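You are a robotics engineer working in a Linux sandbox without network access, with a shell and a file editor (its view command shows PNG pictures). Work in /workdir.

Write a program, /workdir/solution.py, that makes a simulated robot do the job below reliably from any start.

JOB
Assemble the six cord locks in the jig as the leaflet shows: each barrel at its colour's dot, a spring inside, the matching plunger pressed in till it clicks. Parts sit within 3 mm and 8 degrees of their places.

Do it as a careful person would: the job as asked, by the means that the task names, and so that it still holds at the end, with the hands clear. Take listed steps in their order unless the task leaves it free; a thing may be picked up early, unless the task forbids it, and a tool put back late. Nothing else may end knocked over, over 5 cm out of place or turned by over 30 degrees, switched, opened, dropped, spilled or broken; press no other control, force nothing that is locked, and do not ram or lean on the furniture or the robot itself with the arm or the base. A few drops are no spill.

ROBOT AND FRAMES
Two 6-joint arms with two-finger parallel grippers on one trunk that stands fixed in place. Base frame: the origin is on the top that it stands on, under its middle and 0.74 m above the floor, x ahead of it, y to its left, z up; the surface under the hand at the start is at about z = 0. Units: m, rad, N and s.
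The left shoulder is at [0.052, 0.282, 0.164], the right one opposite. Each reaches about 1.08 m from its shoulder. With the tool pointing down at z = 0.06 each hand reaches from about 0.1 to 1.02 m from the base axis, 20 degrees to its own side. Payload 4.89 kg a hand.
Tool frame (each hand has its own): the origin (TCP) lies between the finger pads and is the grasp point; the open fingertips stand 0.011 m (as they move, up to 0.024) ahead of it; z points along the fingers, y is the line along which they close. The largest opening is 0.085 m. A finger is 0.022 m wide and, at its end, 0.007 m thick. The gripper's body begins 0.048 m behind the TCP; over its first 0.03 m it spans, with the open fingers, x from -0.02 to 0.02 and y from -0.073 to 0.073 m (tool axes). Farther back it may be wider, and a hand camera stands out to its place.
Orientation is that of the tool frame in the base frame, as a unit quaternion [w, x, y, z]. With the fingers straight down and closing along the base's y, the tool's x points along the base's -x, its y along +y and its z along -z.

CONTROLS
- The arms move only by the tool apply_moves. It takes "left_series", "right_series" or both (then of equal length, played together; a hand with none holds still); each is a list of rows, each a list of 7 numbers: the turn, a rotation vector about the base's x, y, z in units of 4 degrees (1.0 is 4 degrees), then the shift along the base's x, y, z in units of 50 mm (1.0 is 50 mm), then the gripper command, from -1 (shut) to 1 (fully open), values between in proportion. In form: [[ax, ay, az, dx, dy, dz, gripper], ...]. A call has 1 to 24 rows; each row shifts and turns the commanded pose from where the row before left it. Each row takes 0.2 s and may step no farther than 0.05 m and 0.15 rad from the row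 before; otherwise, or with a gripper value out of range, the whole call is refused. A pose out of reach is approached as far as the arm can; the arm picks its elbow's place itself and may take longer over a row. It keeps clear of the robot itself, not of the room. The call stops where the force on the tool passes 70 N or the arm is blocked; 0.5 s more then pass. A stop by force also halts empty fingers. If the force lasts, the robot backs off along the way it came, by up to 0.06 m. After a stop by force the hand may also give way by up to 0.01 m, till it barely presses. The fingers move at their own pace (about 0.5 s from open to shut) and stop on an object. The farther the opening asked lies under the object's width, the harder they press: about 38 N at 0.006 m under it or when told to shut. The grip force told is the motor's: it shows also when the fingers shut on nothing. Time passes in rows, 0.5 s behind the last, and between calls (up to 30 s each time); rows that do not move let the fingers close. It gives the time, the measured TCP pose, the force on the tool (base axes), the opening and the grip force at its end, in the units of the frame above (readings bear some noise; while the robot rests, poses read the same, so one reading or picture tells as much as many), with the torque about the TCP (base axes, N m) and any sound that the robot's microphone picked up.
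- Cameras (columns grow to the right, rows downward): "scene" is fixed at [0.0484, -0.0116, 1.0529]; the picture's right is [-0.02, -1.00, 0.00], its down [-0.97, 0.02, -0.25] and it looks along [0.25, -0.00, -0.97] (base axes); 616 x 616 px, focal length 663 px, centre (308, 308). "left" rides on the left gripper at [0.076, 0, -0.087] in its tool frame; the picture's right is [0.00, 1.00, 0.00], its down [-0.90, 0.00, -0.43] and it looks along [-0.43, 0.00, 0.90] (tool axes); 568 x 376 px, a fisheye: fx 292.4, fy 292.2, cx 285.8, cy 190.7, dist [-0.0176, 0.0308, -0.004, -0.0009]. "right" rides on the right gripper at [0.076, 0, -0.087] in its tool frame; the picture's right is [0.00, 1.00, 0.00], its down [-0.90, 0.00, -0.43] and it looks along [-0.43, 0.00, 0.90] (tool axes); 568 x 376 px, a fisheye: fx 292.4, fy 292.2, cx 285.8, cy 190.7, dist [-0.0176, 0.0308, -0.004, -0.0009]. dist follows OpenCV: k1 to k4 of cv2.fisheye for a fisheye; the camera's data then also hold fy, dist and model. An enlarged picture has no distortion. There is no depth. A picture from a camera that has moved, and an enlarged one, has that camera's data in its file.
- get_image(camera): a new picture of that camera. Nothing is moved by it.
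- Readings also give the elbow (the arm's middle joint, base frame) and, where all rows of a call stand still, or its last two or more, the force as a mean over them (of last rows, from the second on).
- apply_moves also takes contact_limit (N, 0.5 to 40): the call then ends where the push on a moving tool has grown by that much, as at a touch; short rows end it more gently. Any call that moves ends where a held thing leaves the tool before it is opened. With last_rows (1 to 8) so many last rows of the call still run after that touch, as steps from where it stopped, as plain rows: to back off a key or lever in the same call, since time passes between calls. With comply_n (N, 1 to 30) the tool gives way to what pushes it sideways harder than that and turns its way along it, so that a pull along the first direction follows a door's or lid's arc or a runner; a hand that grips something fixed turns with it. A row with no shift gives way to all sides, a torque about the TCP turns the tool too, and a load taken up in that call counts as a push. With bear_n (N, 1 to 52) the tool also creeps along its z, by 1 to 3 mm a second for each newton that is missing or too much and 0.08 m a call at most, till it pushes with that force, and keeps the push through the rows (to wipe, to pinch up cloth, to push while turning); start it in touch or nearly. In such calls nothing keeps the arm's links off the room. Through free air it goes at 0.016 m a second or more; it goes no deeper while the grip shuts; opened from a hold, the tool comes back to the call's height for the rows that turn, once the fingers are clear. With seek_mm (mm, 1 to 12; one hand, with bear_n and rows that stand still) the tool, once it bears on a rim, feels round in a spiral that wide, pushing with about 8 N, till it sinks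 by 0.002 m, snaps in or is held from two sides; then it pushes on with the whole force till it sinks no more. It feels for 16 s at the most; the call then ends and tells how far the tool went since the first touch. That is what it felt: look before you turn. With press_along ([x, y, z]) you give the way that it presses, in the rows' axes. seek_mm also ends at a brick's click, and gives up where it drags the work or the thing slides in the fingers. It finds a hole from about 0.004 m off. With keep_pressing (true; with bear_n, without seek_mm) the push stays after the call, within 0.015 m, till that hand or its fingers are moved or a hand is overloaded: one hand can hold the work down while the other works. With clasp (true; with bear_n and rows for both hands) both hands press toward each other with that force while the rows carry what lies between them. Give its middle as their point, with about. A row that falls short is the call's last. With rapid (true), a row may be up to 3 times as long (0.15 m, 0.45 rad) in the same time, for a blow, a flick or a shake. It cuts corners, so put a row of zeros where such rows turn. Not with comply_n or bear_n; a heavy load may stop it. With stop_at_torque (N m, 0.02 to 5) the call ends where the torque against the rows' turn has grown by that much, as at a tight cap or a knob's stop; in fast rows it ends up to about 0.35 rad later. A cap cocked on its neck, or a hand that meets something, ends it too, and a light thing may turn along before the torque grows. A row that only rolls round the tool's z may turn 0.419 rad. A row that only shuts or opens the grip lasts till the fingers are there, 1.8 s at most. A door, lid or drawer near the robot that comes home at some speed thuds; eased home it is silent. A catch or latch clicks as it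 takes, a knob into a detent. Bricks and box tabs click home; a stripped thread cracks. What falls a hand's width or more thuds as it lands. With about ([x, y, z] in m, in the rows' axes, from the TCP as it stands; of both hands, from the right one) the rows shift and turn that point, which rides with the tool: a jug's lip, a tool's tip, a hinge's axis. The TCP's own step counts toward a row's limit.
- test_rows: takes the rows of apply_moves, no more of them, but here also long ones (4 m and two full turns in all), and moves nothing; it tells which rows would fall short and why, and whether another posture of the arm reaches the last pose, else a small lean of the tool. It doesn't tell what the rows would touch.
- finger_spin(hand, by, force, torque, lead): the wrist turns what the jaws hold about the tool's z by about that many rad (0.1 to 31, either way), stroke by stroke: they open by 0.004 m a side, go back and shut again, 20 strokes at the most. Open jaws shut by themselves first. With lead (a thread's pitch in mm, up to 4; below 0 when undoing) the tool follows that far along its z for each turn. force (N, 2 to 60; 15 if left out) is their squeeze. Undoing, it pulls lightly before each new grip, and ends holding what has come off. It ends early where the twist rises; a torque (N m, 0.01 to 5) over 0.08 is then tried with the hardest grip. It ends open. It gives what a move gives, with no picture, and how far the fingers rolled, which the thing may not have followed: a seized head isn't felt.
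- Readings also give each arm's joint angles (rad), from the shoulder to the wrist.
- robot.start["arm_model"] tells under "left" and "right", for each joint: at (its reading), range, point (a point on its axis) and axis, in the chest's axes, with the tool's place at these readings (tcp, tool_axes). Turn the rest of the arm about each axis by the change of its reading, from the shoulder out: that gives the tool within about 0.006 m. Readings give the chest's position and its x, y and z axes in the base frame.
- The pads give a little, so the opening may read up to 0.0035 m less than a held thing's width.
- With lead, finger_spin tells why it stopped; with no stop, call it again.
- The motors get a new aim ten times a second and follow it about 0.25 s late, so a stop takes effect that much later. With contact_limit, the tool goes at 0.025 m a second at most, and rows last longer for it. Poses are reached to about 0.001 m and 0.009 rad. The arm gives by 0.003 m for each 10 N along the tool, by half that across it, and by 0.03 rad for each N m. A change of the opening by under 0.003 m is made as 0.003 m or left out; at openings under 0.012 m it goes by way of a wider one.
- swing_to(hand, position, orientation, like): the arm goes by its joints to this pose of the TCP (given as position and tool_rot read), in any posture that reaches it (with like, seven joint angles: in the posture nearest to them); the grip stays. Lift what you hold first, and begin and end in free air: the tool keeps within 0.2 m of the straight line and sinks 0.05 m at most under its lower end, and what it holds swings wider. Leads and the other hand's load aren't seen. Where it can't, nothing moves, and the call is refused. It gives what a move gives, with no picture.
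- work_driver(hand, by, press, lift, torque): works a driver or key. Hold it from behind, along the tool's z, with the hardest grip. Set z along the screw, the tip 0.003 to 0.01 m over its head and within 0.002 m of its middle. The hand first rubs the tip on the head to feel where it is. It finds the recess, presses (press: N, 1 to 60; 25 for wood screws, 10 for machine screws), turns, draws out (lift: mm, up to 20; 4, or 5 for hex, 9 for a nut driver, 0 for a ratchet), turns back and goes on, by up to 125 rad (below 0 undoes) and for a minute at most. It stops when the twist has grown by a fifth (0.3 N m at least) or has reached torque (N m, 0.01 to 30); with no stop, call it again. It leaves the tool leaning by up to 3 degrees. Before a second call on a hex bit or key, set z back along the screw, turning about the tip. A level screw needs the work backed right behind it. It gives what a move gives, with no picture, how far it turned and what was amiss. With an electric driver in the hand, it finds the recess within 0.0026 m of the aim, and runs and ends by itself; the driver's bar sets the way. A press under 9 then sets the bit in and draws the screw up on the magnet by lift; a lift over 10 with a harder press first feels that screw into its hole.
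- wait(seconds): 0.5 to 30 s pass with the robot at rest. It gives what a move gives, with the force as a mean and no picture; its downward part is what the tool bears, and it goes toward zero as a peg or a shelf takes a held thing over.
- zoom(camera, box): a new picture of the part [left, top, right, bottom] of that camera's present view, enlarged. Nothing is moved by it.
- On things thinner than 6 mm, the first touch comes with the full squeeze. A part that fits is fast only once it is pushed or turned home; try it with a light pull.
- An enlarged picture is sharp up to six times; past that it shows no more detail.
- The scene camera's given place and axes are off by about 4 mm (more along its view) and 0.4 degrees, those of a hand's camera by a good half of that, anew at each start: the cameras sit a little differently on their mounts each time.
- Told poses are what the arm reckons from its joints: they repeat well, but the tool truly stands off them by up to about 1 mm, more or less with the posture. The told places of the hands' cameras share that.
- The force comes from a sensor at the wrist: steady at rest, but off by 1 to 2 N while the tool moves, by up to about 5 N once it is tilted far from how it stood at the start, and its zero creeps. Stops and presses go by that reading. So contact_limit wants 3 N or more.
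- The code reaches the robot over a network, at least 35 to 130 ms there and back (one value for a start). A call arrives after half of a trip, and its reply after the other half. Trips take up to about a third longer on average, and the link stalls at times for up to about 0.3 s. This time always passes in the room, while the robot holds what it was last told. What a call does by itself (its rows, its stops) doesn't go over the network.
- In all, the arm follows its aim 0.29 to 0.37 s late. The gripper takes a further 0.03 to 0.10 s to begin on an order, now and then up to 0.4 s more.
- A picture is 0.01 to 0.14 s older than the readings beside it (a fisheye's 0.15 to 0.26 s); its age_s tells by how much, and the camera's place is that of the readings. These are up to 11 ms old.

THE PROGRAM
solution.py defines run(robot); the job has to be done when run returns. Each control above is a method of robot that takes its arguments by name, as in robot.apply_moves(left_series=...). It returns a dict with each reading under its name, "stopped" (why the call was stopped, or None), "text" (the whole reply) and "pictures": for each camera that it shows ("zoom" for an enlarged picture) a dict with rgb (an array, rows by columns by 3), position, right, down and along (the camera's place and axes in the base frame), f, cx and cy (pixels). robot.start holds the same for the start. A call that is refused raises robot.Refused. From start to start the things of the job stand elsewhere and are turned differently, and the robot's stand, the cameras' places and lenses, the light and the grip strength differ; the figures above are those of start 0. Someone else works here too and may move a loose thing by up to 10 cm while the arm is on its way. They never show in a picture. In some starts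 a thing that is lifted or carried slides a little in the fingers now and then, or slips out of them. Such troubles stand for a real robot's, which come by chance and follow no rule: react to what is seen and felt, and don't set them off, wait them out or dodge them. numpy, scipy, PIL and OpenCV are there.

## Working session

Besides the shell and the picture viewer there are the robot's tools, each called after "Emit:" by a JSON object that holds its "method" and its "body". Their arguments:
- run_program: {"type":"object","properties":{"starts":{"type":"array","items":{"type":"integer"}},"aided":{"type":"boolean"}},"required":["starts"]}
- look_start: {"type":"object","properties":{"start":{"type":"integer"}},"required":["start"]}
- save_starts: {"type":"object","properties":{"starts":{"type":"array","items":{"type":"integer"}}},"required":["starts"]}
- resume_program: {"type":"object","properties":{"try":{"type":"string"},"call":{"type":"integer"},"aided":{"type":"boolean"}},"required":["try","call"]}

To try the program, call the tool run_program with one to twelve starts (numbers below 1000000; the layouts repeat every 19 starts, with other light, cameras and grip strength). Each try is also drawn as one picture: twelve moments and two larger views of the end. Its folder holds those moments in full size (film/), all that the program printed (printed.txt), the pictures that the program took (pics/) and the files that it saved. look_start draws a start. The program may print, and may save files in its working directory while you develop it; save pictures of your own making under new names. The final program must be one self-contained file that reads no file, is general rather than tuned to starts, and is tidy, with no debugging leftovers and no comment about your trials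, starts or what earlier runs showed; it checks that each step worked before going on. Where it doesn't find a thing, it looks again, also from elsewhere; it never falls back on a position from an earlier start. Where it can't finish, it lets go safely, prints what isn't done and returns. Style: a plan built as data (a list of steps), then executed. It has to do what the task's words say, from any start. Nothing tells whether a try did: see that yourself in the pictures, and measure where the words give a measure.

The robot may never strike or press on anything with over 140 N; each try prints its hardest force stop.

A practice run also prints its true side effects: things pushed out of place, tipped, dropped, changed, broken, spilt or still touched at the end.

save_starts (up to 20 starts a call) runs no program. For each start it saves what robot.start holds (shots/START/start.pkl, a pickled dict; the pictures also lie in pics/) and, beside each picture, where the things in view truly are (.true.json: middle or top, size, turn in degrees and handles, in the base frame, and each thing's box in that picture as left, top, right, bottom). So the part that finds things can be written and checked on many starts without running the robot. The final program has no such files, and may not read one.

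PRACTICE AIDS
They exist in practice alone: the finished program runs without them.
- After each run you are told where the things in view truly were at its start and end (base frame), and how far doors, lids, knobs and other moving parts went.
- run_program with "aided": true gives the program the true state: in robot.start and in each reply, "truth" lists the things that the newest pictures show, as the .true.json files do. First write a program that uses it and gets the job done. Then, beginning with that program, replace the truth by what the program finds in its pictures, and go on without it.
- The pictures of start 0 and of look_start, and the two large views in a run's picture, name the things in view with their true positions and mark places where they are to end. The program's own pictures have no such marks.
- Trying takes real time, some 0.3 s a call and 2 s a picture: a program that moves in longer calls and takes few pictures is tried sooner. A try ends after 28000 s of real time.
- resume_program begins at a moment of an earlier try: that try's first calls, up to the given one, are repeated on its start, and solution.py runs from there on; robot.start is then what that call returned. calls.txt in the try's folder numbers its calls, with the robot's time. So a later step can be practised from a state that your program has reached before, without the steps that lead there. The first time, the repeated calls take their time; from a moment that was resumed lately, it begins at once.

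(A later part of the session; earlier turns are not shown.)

View /workdir/v/m0.png

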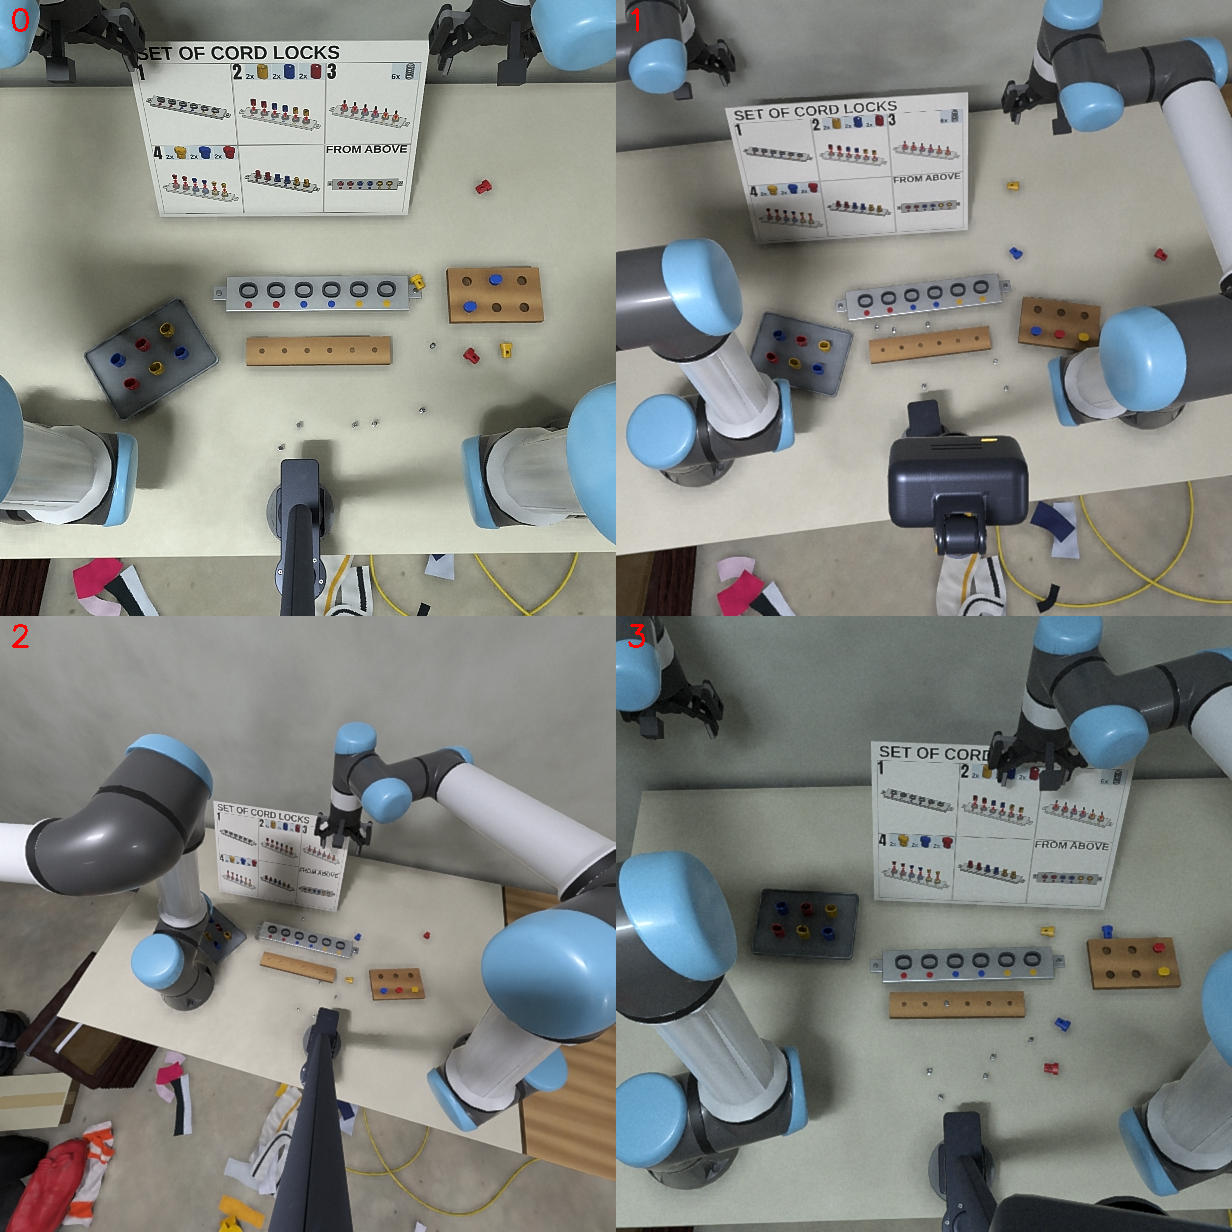

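View /workdir/v/m1.png

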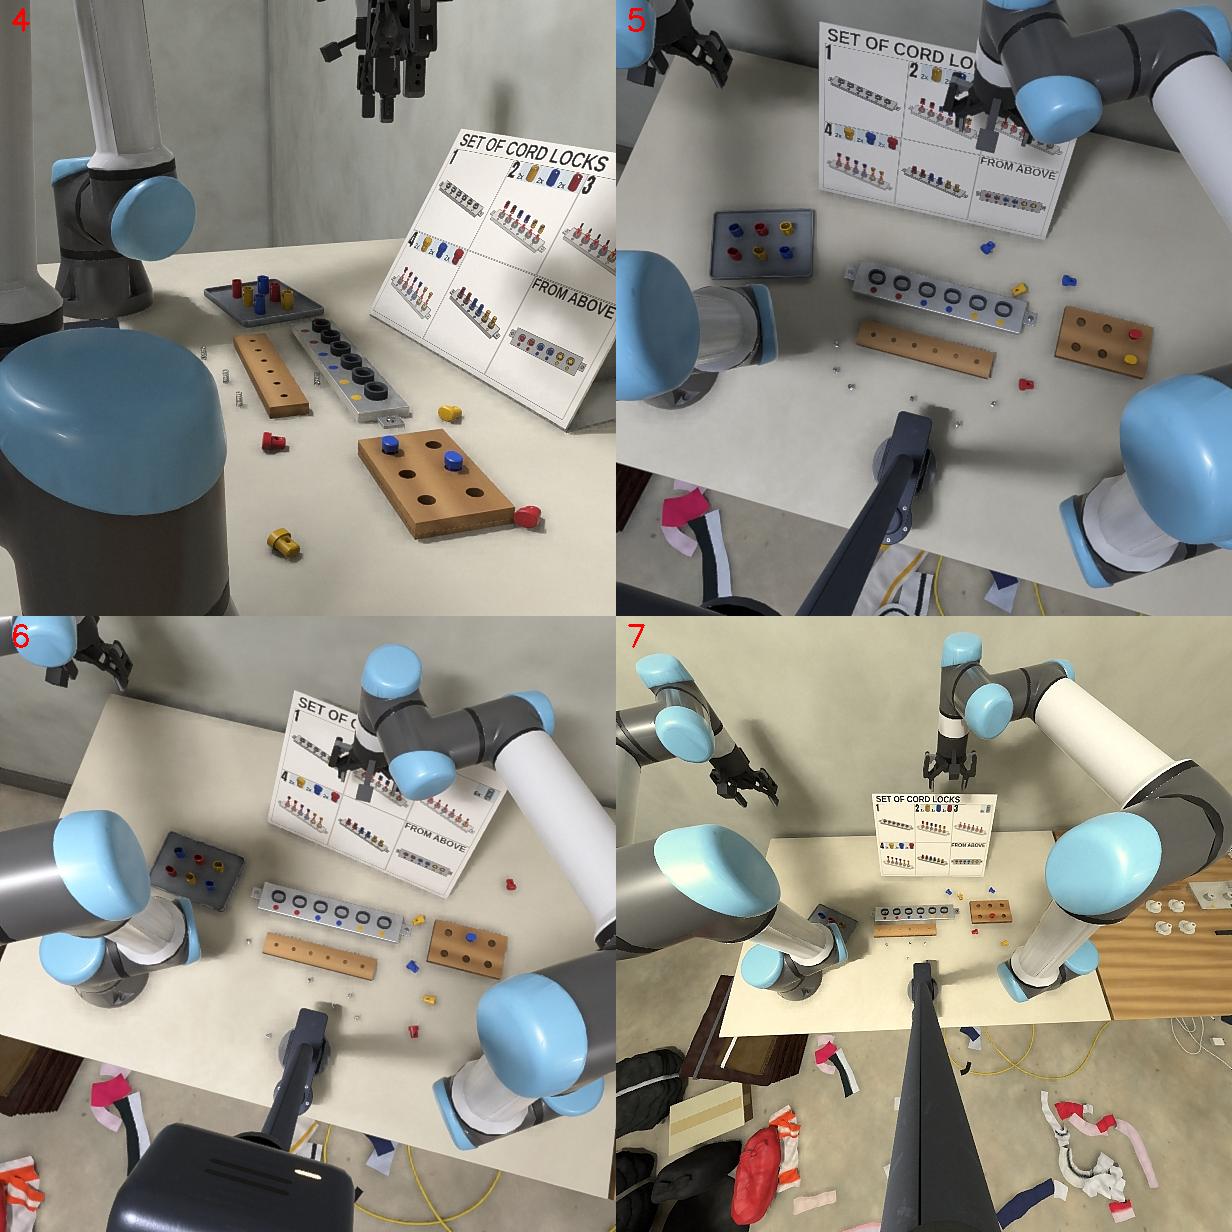

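View /workdir/v/m2.png

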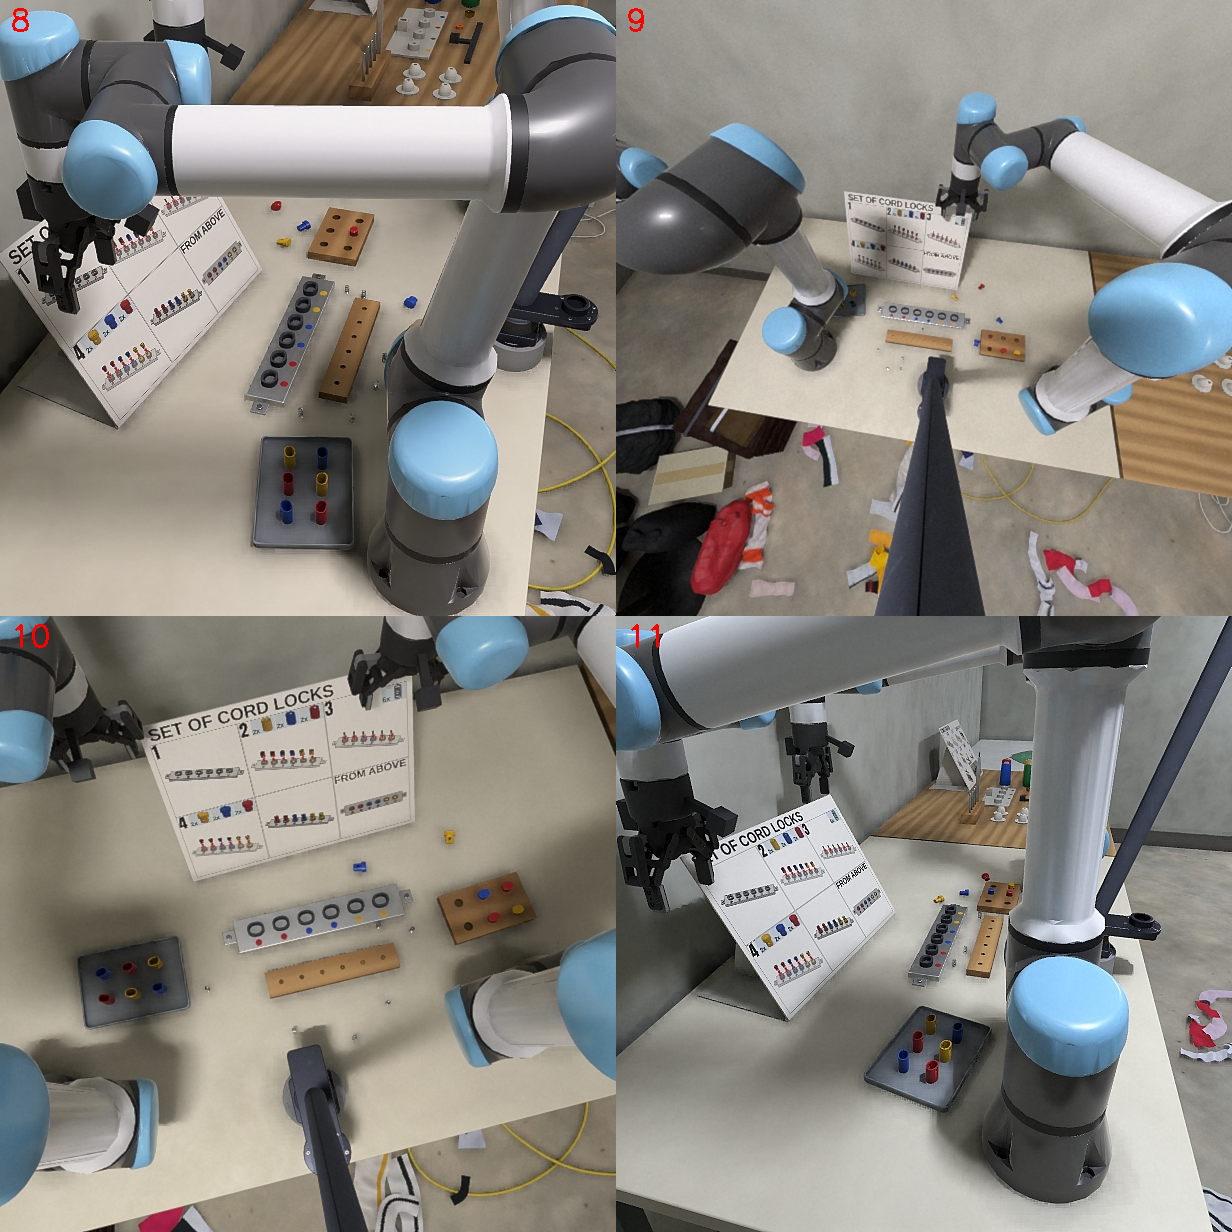

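View /workdir/v/m3.png

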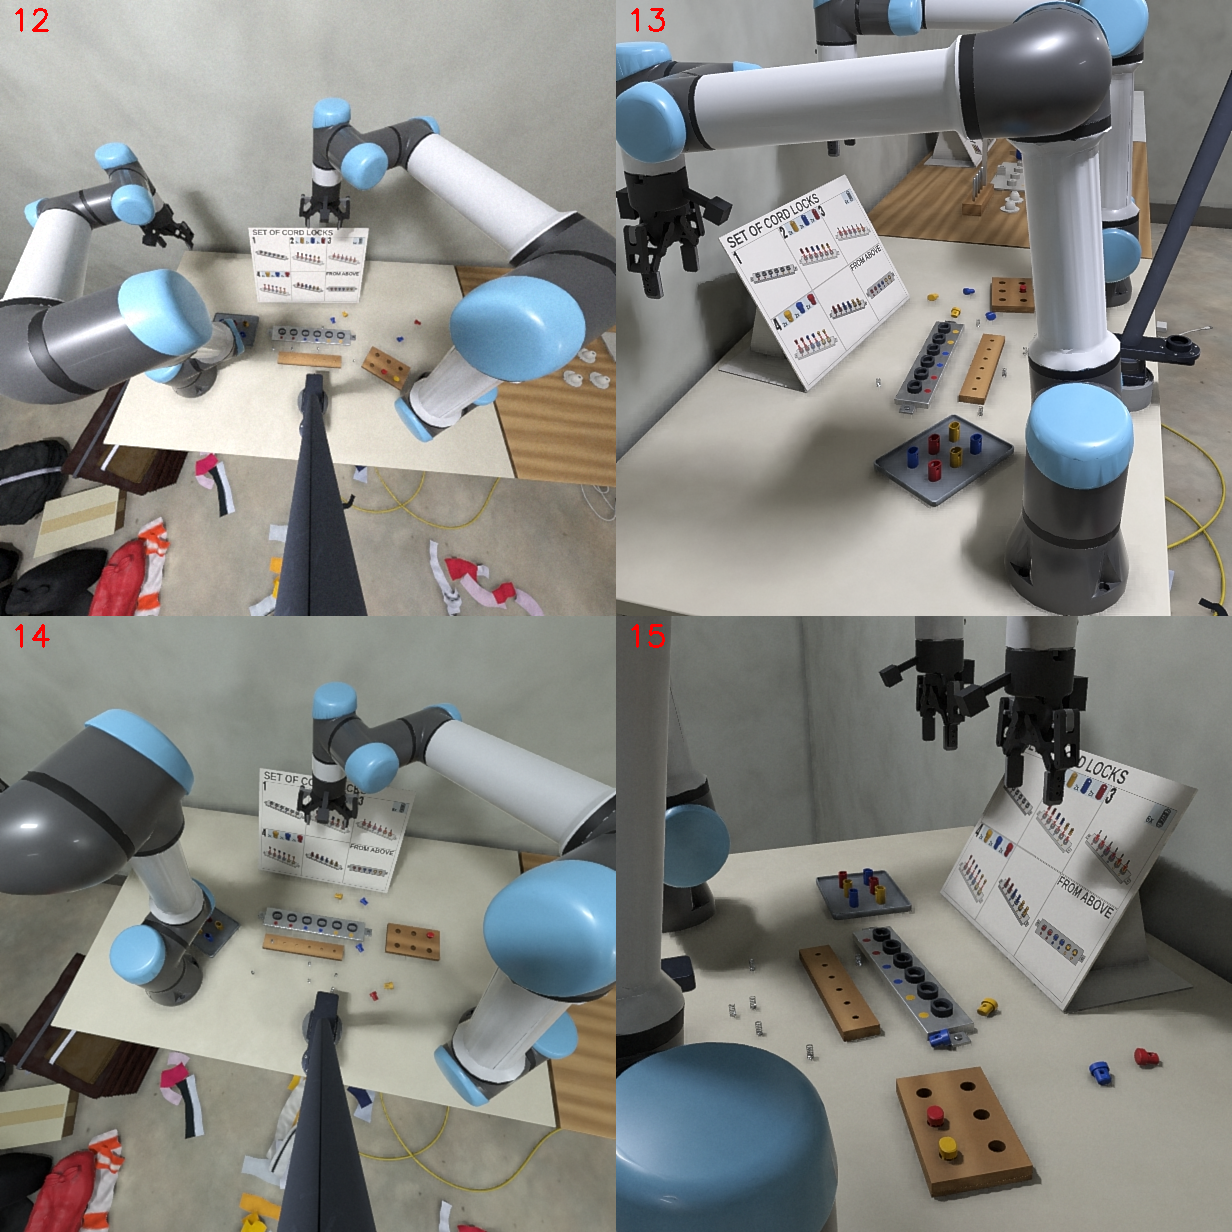

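View /workdir/v/m4.png

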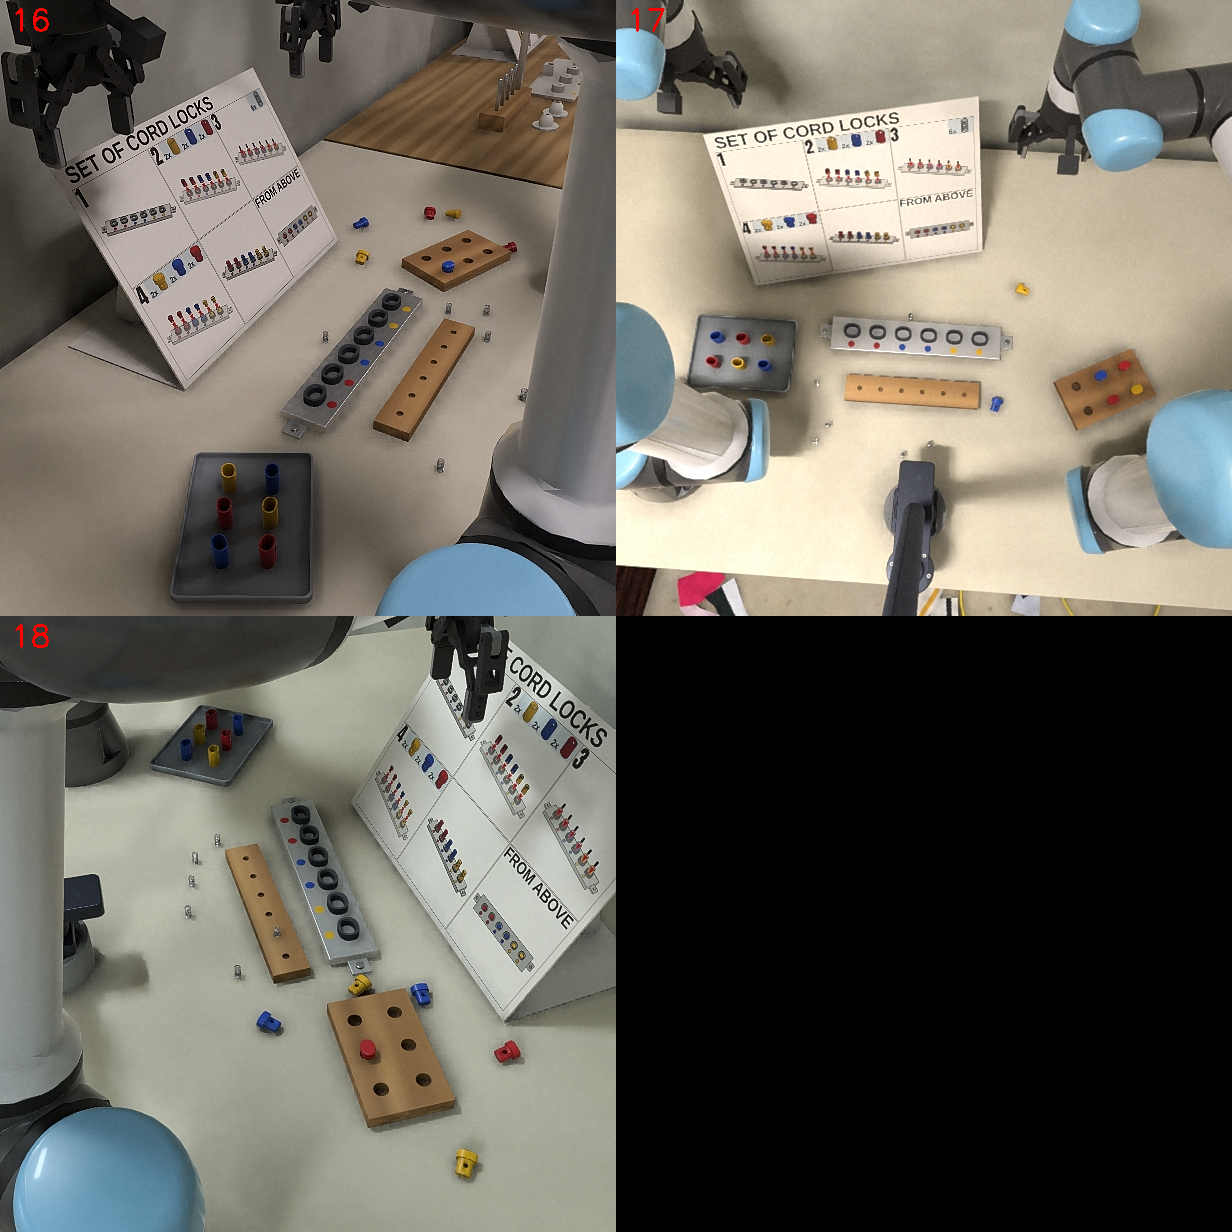

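```bash
cd /workdir; cat > lst.py <<'E'
import json
for i in range(19):
    seen={}
    for c in ['scene','left','right']:
        for t in json.load(open(f'shots/{i}/pics/000_{c}.true.json'))['things']:
            seen[(t['name'],tuple(t['centre']))]=t
    print('start',i,len(seen))
    for kind in ['barrel','spring','plunger']:
        print('  ',kind, ' '.join(f"{k[0][0]}({k[1][0]*1000:.0f},{k[1][1]*1000:.0f},{k[1][2]*1000:.0f};{t['yaw']:.0f}"+(f"/{t['tilt']}" if t['tilt'] else '')+")" for k,t in sorted(seen.items()) if kind in k[0]))
    o=[t for k,t in seen.items() if not any(w in k[0] for w in ['barrel','spring','plunger'])]
    if o: print('   other',o)
E
python3 lst.py
```

```text
start 0 16
   barrel b(232,287,18;-38) b(242,187,18;-55) r(194,263,18;-72) r(256,249,18;-50) y(218,225,18;-64) y(280,211,18;-47)
   spring s(127,-85,8;10) s(127,2,8;114) s(129,-116,8;62) s(149,-192,8;-96) s(252,-215,8;-161)
   plunger b(312,-275,17;-90) b(357,-320,17;-90) r(234,-277,7;139/80) r(527,-317,7;27/80) y(243,-333,7;93/80)
start 1 16
   barrel b(172,184,18;-108) b(246,252,18;-91) r(204,268,18;-125) r(230,210,18;-103) y(188,226,18;-117) y(214,168,18;-100)
   spring s(118,-9,8;-45) s(148,-149,8;70) s(233,35,8;88) s(237,-31,8;109) s(242,67,8;47)
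   plunger b(193,-233,17;-105) b(360,-222,7;-58/80) r(181,-276,17;-105) r(319,-506,7;137/79) y(170,-320,17;-105)
start 2 16
   barrel b(198,384,18;-115) b(279,442,18;-98) r(239,463,18;-132) r(258,403,18;-110) y(218,423,18;-124) y(237,363,18;-107)
   spring s(134,-12,8;-77) s(166,43,8;-46) s(257,276,8;-112) s(363,147,8;11)
   plunger b(182,-142,17;-74) b(344,-42,7;-109/80) r(195,-185,17;-74) r(406,-259,7;-113/80) y(194,-40,7;0/79) y(208,-228,17;-74)
start 3 16
   barrel b(429,257,6;-95) b(402,214,18;-92) b(455,300,18;-75) r(410,304,18;-109) r(451,255,18;-87) y(406,259,18;-101) y(447,210,18;-84)
   spring s(203,-128,8;152) s(268,11,17;-91)
   plunger b(229,-184,7;-38/80) b(396,-285,7;92/80) r(155,-157,7;-9/80) r(357,-365,17;-90) y(312,-365,17;-90) y(401,-177,7;-9/80)
   other [{'name': 'leaflet', 'centre': [0.554, -0.082, 0.133], 'size': [0.42, 0.193, 0.265], 'yaw': -94.0, 'tilt': 0, 'foot_top_z': [0.0, 0.265], 'box': [27, 75, 586, 327]}]
start 4 16
   barrel b(283,297,18;-75) b(308,394,18;-58) r(264,385,18;-92) r(318,350,18;-70) y(273,341,18;-84) y(327,306,18;-67)
   spring s(153,73,8;-117) s(169,-8,8;81) s(178,148,8;68) s(193,66,8;-178) s(197,-1,8;176) s(297,30,8;2)
   plunger b(312,-175,17;-90) b(357,-220,17;-90) r(213,-110,7;-105/80) r(393,-297,7;-46/79)
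start 5 16
   barrel b(297,299,18;-70) b(314,398,18;-53) r(271,385,18;-87) r(327,355,18;-65) y(284,342,18;-79) y(340,312,18;-62)
   spring s(100,123,8;100) s(108,18,8;140) s(122,155,8;11) s(135,-114,8;73) s(164,168,8;105)
   plunger b(378,-193,7;-172/80) b(403,-41,7;-121/80) r(180,-159,7;-164/80) r(307,-315,17;-90) y(262,-315,17;-90)
start 6 16
   barrel b(282,277,18;-93) b(336,361,18;-76) r(291,366,18;-110) r(331,316,18;-88) y(286,321,18;-102) y(326,272,18;-85)
   spring s(132,-59,8;30) s(142,27,8;-97) s(189,169,8;-7)
   plunger b(221,-170,7;152/80) b(307,-270,17;-90) r(94,-198,7;111/79) r(448,-335,7;-72/80) y(164,-215,7;-3/79) y(320,-161,7;37/80)
   other [{'name': 'leaflet', 'centre': [0.514, -0.02, 0.133], 'size': [0.42, 0.193, 0.265], 'yaw': -100.0, 'tilt': 0, 'foot_top_z': [0.0, 0.265], 'box': [-43, 72, 512, 393]}]
start 7 16
   barrel b(206,310,18;-115) b(288,368,18;-98) r(248,389,18;-132) r(267,328,18;-110) y(227,349,18;-124) y(246,289,18;-107)
   spring s(116,49,8;-53) s(168,-15,8;-1) s(169,125,8;-56) s(170,39,8;63) s(221,39,17;-90)
   plunger b(378,-290,7;146/80) b(378,-118,7;138/80) r(205,-200,7;5/80) r(262,-270,17;-90) y(157,-302,7;13/80)
start 8 16
   barrel b(227,310,18;-72) b(248,408,18;-55) r(204,397,18;-89) r(259,365,18;-67) y(215,353,18;-81) y(270,321,18;-64)
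   spring s(188,80,8;18) s(188,143,8;-85) s(207,217,8;-28) s(256,-64,8;168) s(282,228,8;127) s(287,-68,8;158)
   plunger b(174,-69,7;167/80) b(413,-231,7;-44/80) r(312,-220,17;-90) r(484,-287,7;-172/80)
start 9 15
   barrel b(242,332,18;-74) b(266,430,18;-57) r(222,420,18;-91) r(276,386,18;-69) y(232,376,18;-83) y(286,343,18;-66)
   spring s(188,63,8;-149) s(145,70,7;-90)
   plunger b(167,-129,7;82/80) b(264,-206,7;145/80) r(150,-218,17;-90) r(392,-132,7;46/80) y(150,-263,17;-90) y(331,-38,7;141/80)
   other [{'name': 'leaflet', 'centre': [0.468, 0.165, 0.133], 'size': [0.42, 0.193, 0.265], 'yaw': -92.0, 'tilt': 0, 'foot_top_z': [0.0, 0.265], 'box': [209, 36, 617, 334]}]
start 10 16
   barrel b(232,213,18;-88) b(279,302,18;-71) r(235,303,18;-105) r(278,257,18;-83) y(233,258,18;-97) y(277,212,18;-80)
   spring s(111,7,8;-65) s(118,-158,8;-35) s(214,136,8;92) s(233,-234,8;64) s(254,-179,8;108)
   plunger b(262,-370,17;-85) b(367,-175,7;-14/80) r(217,-374,17;-85) r(265,-415,17;-85) y(220,-419,17;-85)
start 11 16
   barrel b(229,308,6;-102) b(198,269,18;-99) b(260,348,18;-82) r(216,357,18;-116) r(251,304,18;-94) y(207,313,18;-108) y(242,260,18;-91)
   spring s(233,6,8;78) s(245,60,8;66)
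   plunger b(218,-261,17;-90) b(286,-268,7;-88/80) r(173,-261,17;-90) r(247,-382,7;28/80) y(173,-306,17;-90) y(339,-212,7;-44/80)
   other [{'name': 'leaflet', 'centre': [0.542, 0.073, 0.133], 'size': [0.42, 0.193, 0.265], 'yaw': -97.0, 'tilt': 0, 'foot_top_z': [0.0, 0.265], 'box': [304, -40, 623, 224]}]
start 12 16
   barrel b(222,280,18;-88) b(268,369,18;-71) r(223,369,18;-105) r(268,324,18;-83) y(223,325,18;-97) y(267,279,18;-80)
   spring s(93,0,8;-70) s(152,-142,8;-60) s(177,158,8;32) s(183,89,8;138) s(188,-9,8;12) s(278,-22,8;164)
   plunger b(250,-321,7;-151/80) b(311,-63,7;112/80) r(117,-243,17;-119) r(325,-398,7;164/80)
start 13 16
   barrel b(212,220,18;-117) b(296,274,18;-100) r(257,297,18;-134) r(273,236,18;-112) y(234,258,18;-126) y(251,197,18;-109)
   spring s(166,-164,8;57) s(179,-104,8;108) s(205,-17,8;109) s(224,114,8;53) s(287,-198,8;-149) s(415,69,8;-161)
   plunger b(269,-240,7;-151/80) b(336,-350,7;139/80) r(217,-356,17;-80) r(525,-386,7;66/80)
start 14 16
   barrel b(190,361,18;-111) b(269,424,18;-94) r(228,443,18;-128) r(250,383,18;-106) y(209,402,18;-120) y(231,342,18;-103)
   spring s(148,-16,8;-90) s(167,62,8;-49) s(212,179,17;-89)
   plunger b(239,-73,7;131/80) b(394,-69,7;145/80) r(108,-125,7;129/80) r(308,-265,17;-90) y(143,-161,7;14/80) y(400,11,7;-14/80)
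   other [{'name': 'leaflet', 'centre': [0.542, 0.069, 0.133], 'size': [0.42, 0.193, 0.265], 'yaw': -92.0, 'tilt': 0, 'foot_top_z': [0.0, 0.265], 'box': [-1, 121, 527, 401]}]
start 15 16
   barrel b(348,334,18;-92) b(400,420,18;-75) r(355,424,18;-109) r(396,375,18;-87) y(351,379,18;-101) y(393,330,18;-84)
   spring s(114,61,8;16) s(136,9,8;-89) s(140,71,8;54) s(156,174,8;178) s(180,-61,8;-161) s(294,135,8;-37)
   plunger b(322,-92,8;76/70) b(454,-214,7;164/80) r(259,-231,17;-98) r(518,-207,7;-112/80)
start 16 16
   barrel b(317,320,18;-41) b(321,220,18;-58) r(278,299,18;-75) r(339,281,18;-53) y(299,259,18;-67) y(360,241,18;-50)
   spring s(130,-48,8;-109) s(176,108,8;-155) s(204,-141,8;-106) s(224,-199,8;44) s(272,-178,8;-28) s(393,-36,8;105)
   plunger b(306,-262,17;-113) b(492,-347,7;-36/80) r(249,-386,7;-53/80) r(402,-438,7;23/80)
start 17 16
   barrel b(222,277,18;-87) b(267,367,18;-70) r(222,367,18;-104) r(267,322,18;-82) y(222,322,18;-96) y(267,277,18;-79)
   spring s(201,186,8;102) s(331,32,8;39)
   plunger b(182,-126,7;76/80) b(242,-301,17;-63) p(222,-311,8;-63) r(202,-321,17;-63) r(262,-341,17;-63) y(222,-361,17;-63) y(394,-167,7;161/80)
   other [{'name': 'leaflet', 'centre': [0.512, 0.135, 0.133], 'size': [0.42, 0.193, 0.265], 'yaw': -77.0, 'tilt': 0, 'foot_top_z': [0.0, 0.265], 'box': [352, -10, 609, 387]}]
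start 18 16
   barrel b(219,375,18;-122) b(307,423,18;-105) r(270,449,18;-139) r(281,386,18;-117) y(244,412,18;-131) y(256,349,18;-114)
   spring s(167,43,8;-64) s(180,96,8;-140) s(192,140,8;113) s(206,-68,8;-160) s(227,169,8;161) s(262,-28,17;-87)
   plunger b(225,-149,7;-132/80) b(398,-153,7;-179/80) r(312,-220,17;-90) r(457,-249,7;100/80)
```

```bash
cd /workdir; cat > explib.py <<'E'
import numpy as np, cv2, time, pickle
from scipy.spatial.transform import Rotation as Rot
def qR(q): return Rot.from_quat([q[1],q[2],q[3],q[0]]).as_matrix()
DOWN=np.array([[-1.,0,0],[0,1,0],[0,0,-1]])
def ori(yaw=0,tilt=0):
    return Rot.from_euler('z',yaw,degrees=True).as_matrix()@Rot.from_euler('y',tilt,degrees=True).as_matrix()@DOWN
class R:
    def __init__(s,robot):
        s.r=robot; s.last=robot.start; s.g={'left':1,'right':1}
    def pose(s,h): return np.array(s.last[h+'_position']),qR(s.last[h+'_tool_rot'])
    def move(s,h,p,Rm=None,g=None,step=0.045,**kw):
        p0,R0=s.pose(h)
        if Rm is None: Rm=R0
        if g is not None: s.g[h]=g
        d=np.array(p)-p0; w=Rot.from_matrix(Rm@R0.T).as_rotvec()
        n=max(1,int(np.ceil(max(np.linalg.norm(d)/step,np.linalg.norm(w)/0.14))))
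        row=list(np.degrees(w)/4/n)+list(d/0.05/n)+[s.g[h]]
        while n>0:
            k=min(n,24); n-=k
            s.last=s.r.apply_moves(**{h+'_series':[row]*k},**kw)
            if s.last['stopped']: print('STOP',s.last['stopped']); break
        return s.last
E
cat explib.py > solution.py; cat >> solution.py <<'E'
def run(robot):
    r=R(robot)
    print(robot.start.get('truth'))
    z=robot.zoom(camera='scene',box=[130,40,430,220])
    print(z.keys(), z['text'], {k:(v if k!='rgb' else v.shape) for k,v in z['pictures']['zoom'].items()})
    z=robot.zoom(camera='scene',box=[235,60,335,140])
    z=robot.zoom(camera='scene',box=[150,140,250,220])
    z=robot.zoom(camera='scene',box=[235,140,335,220])
    z=robot.zoom(camera='scene',box=[320,140,420,220])
    t=time.time()
    a=r.move('right',[0.33,-0.28,0.2]); print(time.time()-t, a['text'], list(a['pictures']))
    a=r.move('right',[0.26,-0.29,0.06]); print(a['text'])
    z=robot.get_image(camera='right'); print(z['text'],z.get('truth'))
    z=robot.zoom(camera='right',box=[184,40,384,240]);print(z['text'], {k:(v if k!='rgb' else v.shape) for k,v in z['pictures']['zoom'].items()})
    z=robot.zoom(camera='right',box=[0,0,568,376]);print(z['text'], {k:(v if k!='rgb' else v.shape) for k,v in z['pictures']['zoom'].items()})
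    a=r.move('right',[0.34,-0.05,0.07]); print(a['text'])
    z=robot.get_image(camera='right')
    z=robot.zoom(camera='right',box=[184,90,384,290])
    a=r.move('right',[0.16,-0.1,0.06]); print(a['text'])
    z=robot.get_image(camera='right')
    z=robot.zoom(camera='right',box=[184,40,384,240])
    a=r.move('left',[0.3,0.25,0.2])
    a=r.move('left',[0.26,0.24,0.07]); print(a['text'])
    z=robot.get_image(camera='left')
    z=robot.zoom(camera='left',box=[184,60,384,260])
E
```

```text
(no output)
```

Emit:
{"method": "run_program", "body": {"starts": [0], "aided": true}}

```text
start 0: the program ran to its end; ended at 12 s after 20 calls; force stops 0; side effects: none; picture: runs/003_start0/film.png
truly, at the start (base frame, m): red barrel middle [0.256, 0.249, 0.018], turned -50.0 degrees; red barrel middle [0.194, 0.263, 0.018], turned -72.0 degrees; small spring middle [0.127, 0.002, 0.008], turned 114.0 degrees; blue barrel middle [0.242, 0.187, 0.018], turned -55.0 degrees; small spring middle [0.127, -0.085, 0.008], turned 10.0 degrees; blue barrel middle [0.232, 0.287, 0.018], turned -38.0 degrees; small spring middle [0.129, -0.116, 0.008], turned 62.0 degrees; yellow barrel middle [0.218, 0.225, 0.018], turned -64.0 degrees; small spring middle [0.149, -0.192, 0.008], turned -96.0 degrees; yellow barrel middle [0.28, 0.211, 0.018], turned -47.0 degrees; small spring middle [0.252, -0.215, 0.008], turned -161.0 degrees; red plunger middle [0.234, -0.277, 0.007], turned 139.0 degrees; red plunger middle [0.527, -0.317, 0.007], turned 27.0 degrees; blue plunger middle [0.312, -0.275, 0.017], turned -90.0 degrees; blue plunger middle [0.357, -0.32, 0.017], turned -90.0 degrees; yellow plunger middle [0.243, -0.333, 0.007], turned 93.0 degrees
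truly, at the end (base frame, m): red barrel middle [0.256, 0.249, 0.018], turned -50.0 degrees; small spring middle [0.093, 0.031, 0.008], turned -34.0 degrees; red barrel middle [0.194, 0.263, 0.018], turned -72.0 degrees; small spring middle [0.127, 0.002, 0.008], turned 114.0 degrees; blue barrel middle [0.242, 0.187, 0.018], turned -55.0 degrees; small spring middle [0.127, -0.085, 0.008], turned 10.0 degrees; blue barrel middle [0.232, 0.287, 0.018], turned -38.0 degrees; small spring middle [0.129, -0.116, 0.008], turned 62.0 degrees; yellow barrel middle [0.218, 0.225, 0.018], turned -64.0 degrees; small spring middle [0.149, -0.192, 0.008], turned -96.0 degrees; yellow barrel middle [0.28, 0.211, 0.018], turned -47.0 degrees; red plunger middle [0.234, -0.277, 0.007], turned 139.0 degrees; red plunger middle [0.527, -0.317, 0.007], turned 27.0 degrees; blue plunger middle [0.312, -0.275, 0.017], turned -90.0 degrees; blue plunger middle [0.357, -0.32, 0.017], turned -90.0 degrees; yellow plunger middle [0.243, -0.333, 0.007], turned 93.0 degrees
4, 1.e+00, 9.e-04]), 'down': array([ 0.9027, -0.0011,  0.4304]), 'along': array([ 4.304e-01,  4.000e-04, -9.027e-01]), 'f': 132.4, 'cx': 283.8, 'cy': 283.8, 'age_s': 0.241, 'rgb': (568, 568, 3)}
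t: 6.2
left_position: [0.5657, 0.2566, 0.3151]
left_tool_rot: [0.0, 0.0, 1.0, 0.0]
left_force: [-0.2, 0.0, 0.2]
left_torque: [0.0, -0.03, 0.01]
left_finger_gap: 0.0851
left_finger_force: 0.1
left_joint angles: [0.058, 0.056, 0.0, 1.595, 1.651, 1.571, 0.058]
left_elbow: [0.0831, 0.4118, 0.588]
right_position: [0.3409, -0.0491, 0.0694]
right_tool_rot: [0.0, 0.0, 1.0, -0.001]
right_force: [-0.1, 0.3, -0.6]
right_torque: [-0.05, -0.02, 0.0]
right_finger_gap: 0.0851
right_finger_force: 0.1
right_joint angles: [0.632, 0.152, 0.0, 2.189, 2.339, 1.573, 0.632]
right_elbow: [0.1082, -0.3768, 0.584]
right joints allow a turn about the tool's z of: [2.269, -3.665]
chest position: [-0.0001, 0.0002, 0.164]
chest axes: [[1.0, 0.0001, 0.0], [-0.0001, 1.0, 0.0], [0.0, 0.0, 1.0]]
t: 8.0
left_position: [0.5657, 0.2565, 0.3151]
left_tool_rot: [0.0, 0.0, 1.0, 0.0]
left_force: [0.2, 0.0, 0.1]
left_torque: [-0.01, 0.02, 0.0]
left_finger_gap: 0.0851
left_finger_force: 0.1
left_joint angles: [0.058, 0.056, 0.0, 1.595, 1.651, 1.571, 0.058]
left_elbow: [0.0831, 0.4118, 0.588]
right_position: [0.1594, -0.1011, 0.0601]
right_tool_rot: [0.002, 0.0, 1.0, 0.0]
right_force: [-0.3, 0.2, 0.2]
right_torque: [-0.03, -0.03, 0.02]
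right_finger_gap: 0.0851
right_finger_force: 0.2
right_joint angles: [0.857, -0.157, 0.0, 2.531, 2.377, 1.573, 0.859]
right_elbow: [0.0109, -0.466, 0.584]
right joints allow a turn about the tool's z of: [2.094, -3.84]
chest position: [-0.0001, 0.0002, 0.164]
chest axes: [[1.0, -0.0001, 0.0], [0.0001, 1.0, 0.0], [0.0, 0.0, 1.0]]
t: 11.7
left_position: [0.2607, 0.2399, 0.0706]
left_tool_rot: [0.0, 0.0, 1.0, 0.0]
left_force: [0.2, 0.0, 0.0]
left_torque: [-0.01, 0.02, 0.0]
left_finger_gap: 0.0851
left_finger_force: 0.0
left_joint angles: [0.213, -0.431, 0.0, 2.653, 2.222, 1.571, 0.211]
left_elbow: [-0.1151, 0.451, 0.55]
right_position: [0.1599, -0.1007, 0.0602]
right_tool_rot: [0.0, 0.0, 1.0, 0.0]
right_force: [0.0, 0.3, -0.1]
right_torque: [-0.05, 0.01, 0.02]
right_finger_gap: 0.0851
right_finger_force: 0.1
right_joint angles: [0.855, -0.155, 0.0, 2.529, 2.372, 1.571, 0.855]
right_elbow: [0.0111, -0.465, 0.5841]
left joints allow a turn about the tool's z of: [3.142, -2.793]
chest position: [-0.0001, 0.0002, 0.164]
chest axes: [[1.0, 0.0, 0.0], [0.0, 1.0, 0.0], [0.0, 0.0, 1.0]]
```

```bash
cd /workdir; ls runs/003_start0 runs/003_start0/pics; cat runs/003_start0/calls.txt | cut -c1-200; head -c 5000 runs/003_start0/printed.txt | tail -c 3000; grep -n "'f'" runs/003_start0/printed.txt
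```

```text
runs/003_start0:
calls.txt
film
film.png
pics
printed.txt
solution.py

runs/003_start0/pics:
000_left.json
000_left.png
000_right.json
000_right.png
000_scene.json
000_scene.png
001_zoom.json
001_zoom.png
002_zoom.json
002_zoom.png
003_zoom.json
003_zoom.png
004_zoom.json
004_zoom.png
005_zoom.json
005_zoom.png
008_right.json
008_right.png
009_zoom.json
009_zoom.png
010_zoom.json
010_zoom.png
013_right.json
013_right.png
014_zoom.json
014_zoom.png
016_right.json
016_right.png
017_zoom.json
017_zoom.png
021_left.json
021_left.png
022_zoom.json
022_zoom.png
1 0.1 s zoom
2 0.1 s zoom
3 0.2 s zoom
4 0.3 s zoom
5 0.4 s zoom
6 2.4 s apply_moves
7 3.9 s apply_moves
8 4.0 s get_image
9 4.0 s zoom
10 4.1 s zoom
11 6.2 s apply_moves
12 6.2 s get_image
13 6.3 s zoom
14 8.0 s apply_moves
15 8.0 s get_image
16 8.1 s zoom
17 10.2 s apply_moves
18 11.7 s apply_moves
19 11.7 s get_image
20 11.8 s zoom
005, 0.028]}, {'name': 'blue plunger', 'centre': [0.357, -0.32, 0.017], 'size': [0.02, 0.015, 0.023], 'yaw': -90.0, 'tilt': 0, 'foot_top_z': [0.005, 0.028]}, {'name': 'yellow plunger', 'centre': [0.243, -0.333, 0.007], 'size': [0.02, 0.015, 0.023], 'yaw': 93.0, 'tilt': 80, 'foot_top_z': [-0.004, 0.018]}]
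dict_keys(['stopped', 'text', '2.05 times; it has an f, cx and cy of its own', 'truth', 'pictures']) 2.05 times; it has an f, cx and cy of its own {'position': array([ 0.0484, -0.0116,  1.0529]), 'right': array([-0.0157, -0.9999,  0.    ]), 'down': array([-0.9685,  0.0152, -0.2487]), 'along': array([ 0.2487, -0.0039, -0.9686]), 'f': 1361.2, 'cx': 365.5, 'cy': 632.4, 'age_s': 0.12, 'rgb': (616, 616, 3)}
0.8596265316009521 t: 2.4
left_position: [0.5656, 0.2563, 0.3152]
left_tool_rot: [0.0, 0.0, 1.0, 0.0]
left_force: [0.3, 0.0, 0.3]
left_torque: [0.0, 0.03, 0.0]
left_finger_gap: 0.0851
left_finger_force: 0.0
left_joint angles: [0.058, 0.056, 0.0, 1.595, 1.651, 1.571, 0.058]
left_elbow: [0.0831, 0.4118, 0.588]
right_position: [0.3298, -0.2798, 0.1998]
right_tool_rot: [0.001, 0.0, 1.0, 0.0]
right_force: [0.0, 0.1, 0.4]
right_torque: [0.0, 0.01, 0.02]
right_finger_gap: 0.0851
right_finger_force: 0.0
right_joint angles: [0.023, -0.513, 0.0, 2.321, 1.81, 1.571, 0.023]
right_elbow: [-0.1489, -0.4179, 0.534]
right joints allow a turn about the tool's z of: [2.967, -2.967]
chest position: [-0.0002, 0.0002, 0.164]
chest axes: [[1.0, -0.0001, 0.0], [0.0001, 1.0, 0.0], [0.0, 0.0, 1.0]] []
t: 3.9
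left_position: [0.5656, 0.2565, 0.3152]
left_tool_rot: [0.0, 0.0, 1.0, 0.0]
left_force: [0.0, -0.3, -0.1]
left_torque: [0.04, 0.01, 0.0]
left_finger_gap: 0.0851
left_finger_force: 0.0
left_joint angles: [0.058, 0.056, 0.0, 1.595, 1.651, 1.571, 0.058]
left_elbow: [0.0831, 0.4118, 0.588]
right_position: [0.2597, -0.2902, 0.0608]
right_tool_rot: [0.0, 0.0, 1.0, 0.0]
right_force: [0.2, -0.1, 0.1]
right_torque: [0.0, 0.04, 0.01]
right_finger_gap: 0.0851
right_finger_force: 0.1
right_joint angles: [-0.023, -0.565, 0.0, 2.731, 2.168, 1.571, -0.021]
right_elbow: [-0.1668, -0.4081, 0.5231]
right joints allow a turn about the tool's z of: [2.967, -2.967]
chest position: [-0.0001, 0.0002, 0.164]
chest axes: [[1.0, 0.0, 0.0], [0.0, 1.0, 0.0], [0.0, 0.0, 1.0]]
taken [{'name': 'red barrel', 'centre': [0.256, 0.249, 0.018], 'size': [0.02, 0.015, 0.027], 'yaw': -50.0, 'tilt': 0, 'foot_top_z': [0.004, 0.031]}, {'name': 'red barrel', 'centre': [0.194, 0.263, 0.018], 'size': [0.02, 0.015, 0.027], 'yaw': -72.0, 'tilt': 0, 'foot_top_z': [0.004, 0.031]}, {'name': 'blue barrel', 'centre': [0.242, 0.187, 0.018], 'size': [0.02, 0.015, 0.027], 'yaw': -55.0, 'tilt': 0, 'foot_top_z': [0.004, 0.031]}, {'name': 'small spring', 'centre': [0.127, -0.085, 0.008], 'size': [0.008, 0.008, 0.016], 'yaw': 10.0, 'tilt': 0, 'foot_top_z': [0.0, 0.016]}, {'name': 'blue barrel', 'centre': [0.232, 0.287, 0.018], 'size': [0.02, 0.015, 0.027], 'yaw': -38.0, 'tilt': 0, 'foot_top_z': [0.004, 0.031]}, {'name': 'small2:dict_keys(['stopped', 'text', '2.05 times; it has an f, cx and cy of its own', 'truth', 'pictures']) 2.05 times; it has an f, cx and cy of its own {'position': array([ 0.0484, -0.0116,  1.0529]), 'right': array([-0.0157, -0.9999,  0.    ]), 'down': array([-0.9685,  0.0152, -0.2487]), 'along': array([ 0.2487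, -0.0039, -0.9686]), 'f': 1361.2, 'cx': 365.5, 'cy': 632.4, 'age_s': 0.12, 'rgb': (616, 616, 3)}
44:2.46 times; it has an f, cx and cy of its own {'position': array([ 0.1854, -0.2902,  0.1473]), 'right': array([9.e-04, 1.e+00, 1.e-03]), 'down': array([ 0.9027, -0.0012,  0.4303]), 'along': array([ 4.303e-01,  5.000e-04, -9.027e-01]), 'f': 719.5, 'cx': 289.4, 'cy': 434.3, 'age_s': 0.238, 'rgb': (568, 568, 3)}
45:0.45 times; it has an f, cx and cy of its own {'position': array([ 0.1855, -0.2901,  0.1473]), 'right': array([8.e-04, 1.e+00, 9.e-04]), 'down': array([ 0.9027, -0.0011,  0.4304]), 'along': array([ 4.304e-01,  4.000e-04, -9.027e-01]), 'f': 132.4, 'cx': 283.8, 'cy': 283.8, 'age_s': 0.241, 'rgb': (568, 568, 3)}
```

```bash
cd /workdir; cat > grid.py <<'E'
import sys, cv2, numpy as np
# grid.py out cols files...
out=sys.argv[1]; cols=int(sys.argv[2]); fs=sys.argv[3:]
size=None
if fs[0].startswith('s='): size=int(fs[0][2:]); fs=fs[1:]
ims=[cv2.imread(f) for f in fs]
if size: ims=[cv2.resize(i,None,fx=size/i.shape[1],fy=size/i.shape[1],interpolation=cv2.INTER_AREA) for i in ims]
H=max(i.shape[0] for i in ims); W=max(i.shape[1] for i in ims)
rows=(len(ims)+cols-1)//cols
G=np.zeros((rows*H,cols*W,3),np.uint8)
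for k,(i,f) in enumerate(zip(ims,fs)):
    i=i.copy(); cv2.putText(i,f.split('/')[-1][:-4],(4,14),0,0.45,(255,0,255),1)
    G[k//cols*H:k//cols*H+i.shape[0],k%cols*W:k%cols*W+i.shape[1]]=i
cv2.imwrite(out,G)
E
P=runs/003_start0/pics; python3 grid.py v/a.png 2 $P/002_zoom.png $P/003_zoom.png $P/004_zoom.png $P/005_zoom.png;  python3 grid.py v/b.png 2 $P/009_zoom.png $P/014_zoom.png $P/017_zoom.png $P/022_zoom.png; python3 grid.py v/c.png 2 $P/008_right.png $P/013_right.png $P/016_right.png $P/021_left.png
```

```text
(no output)
```

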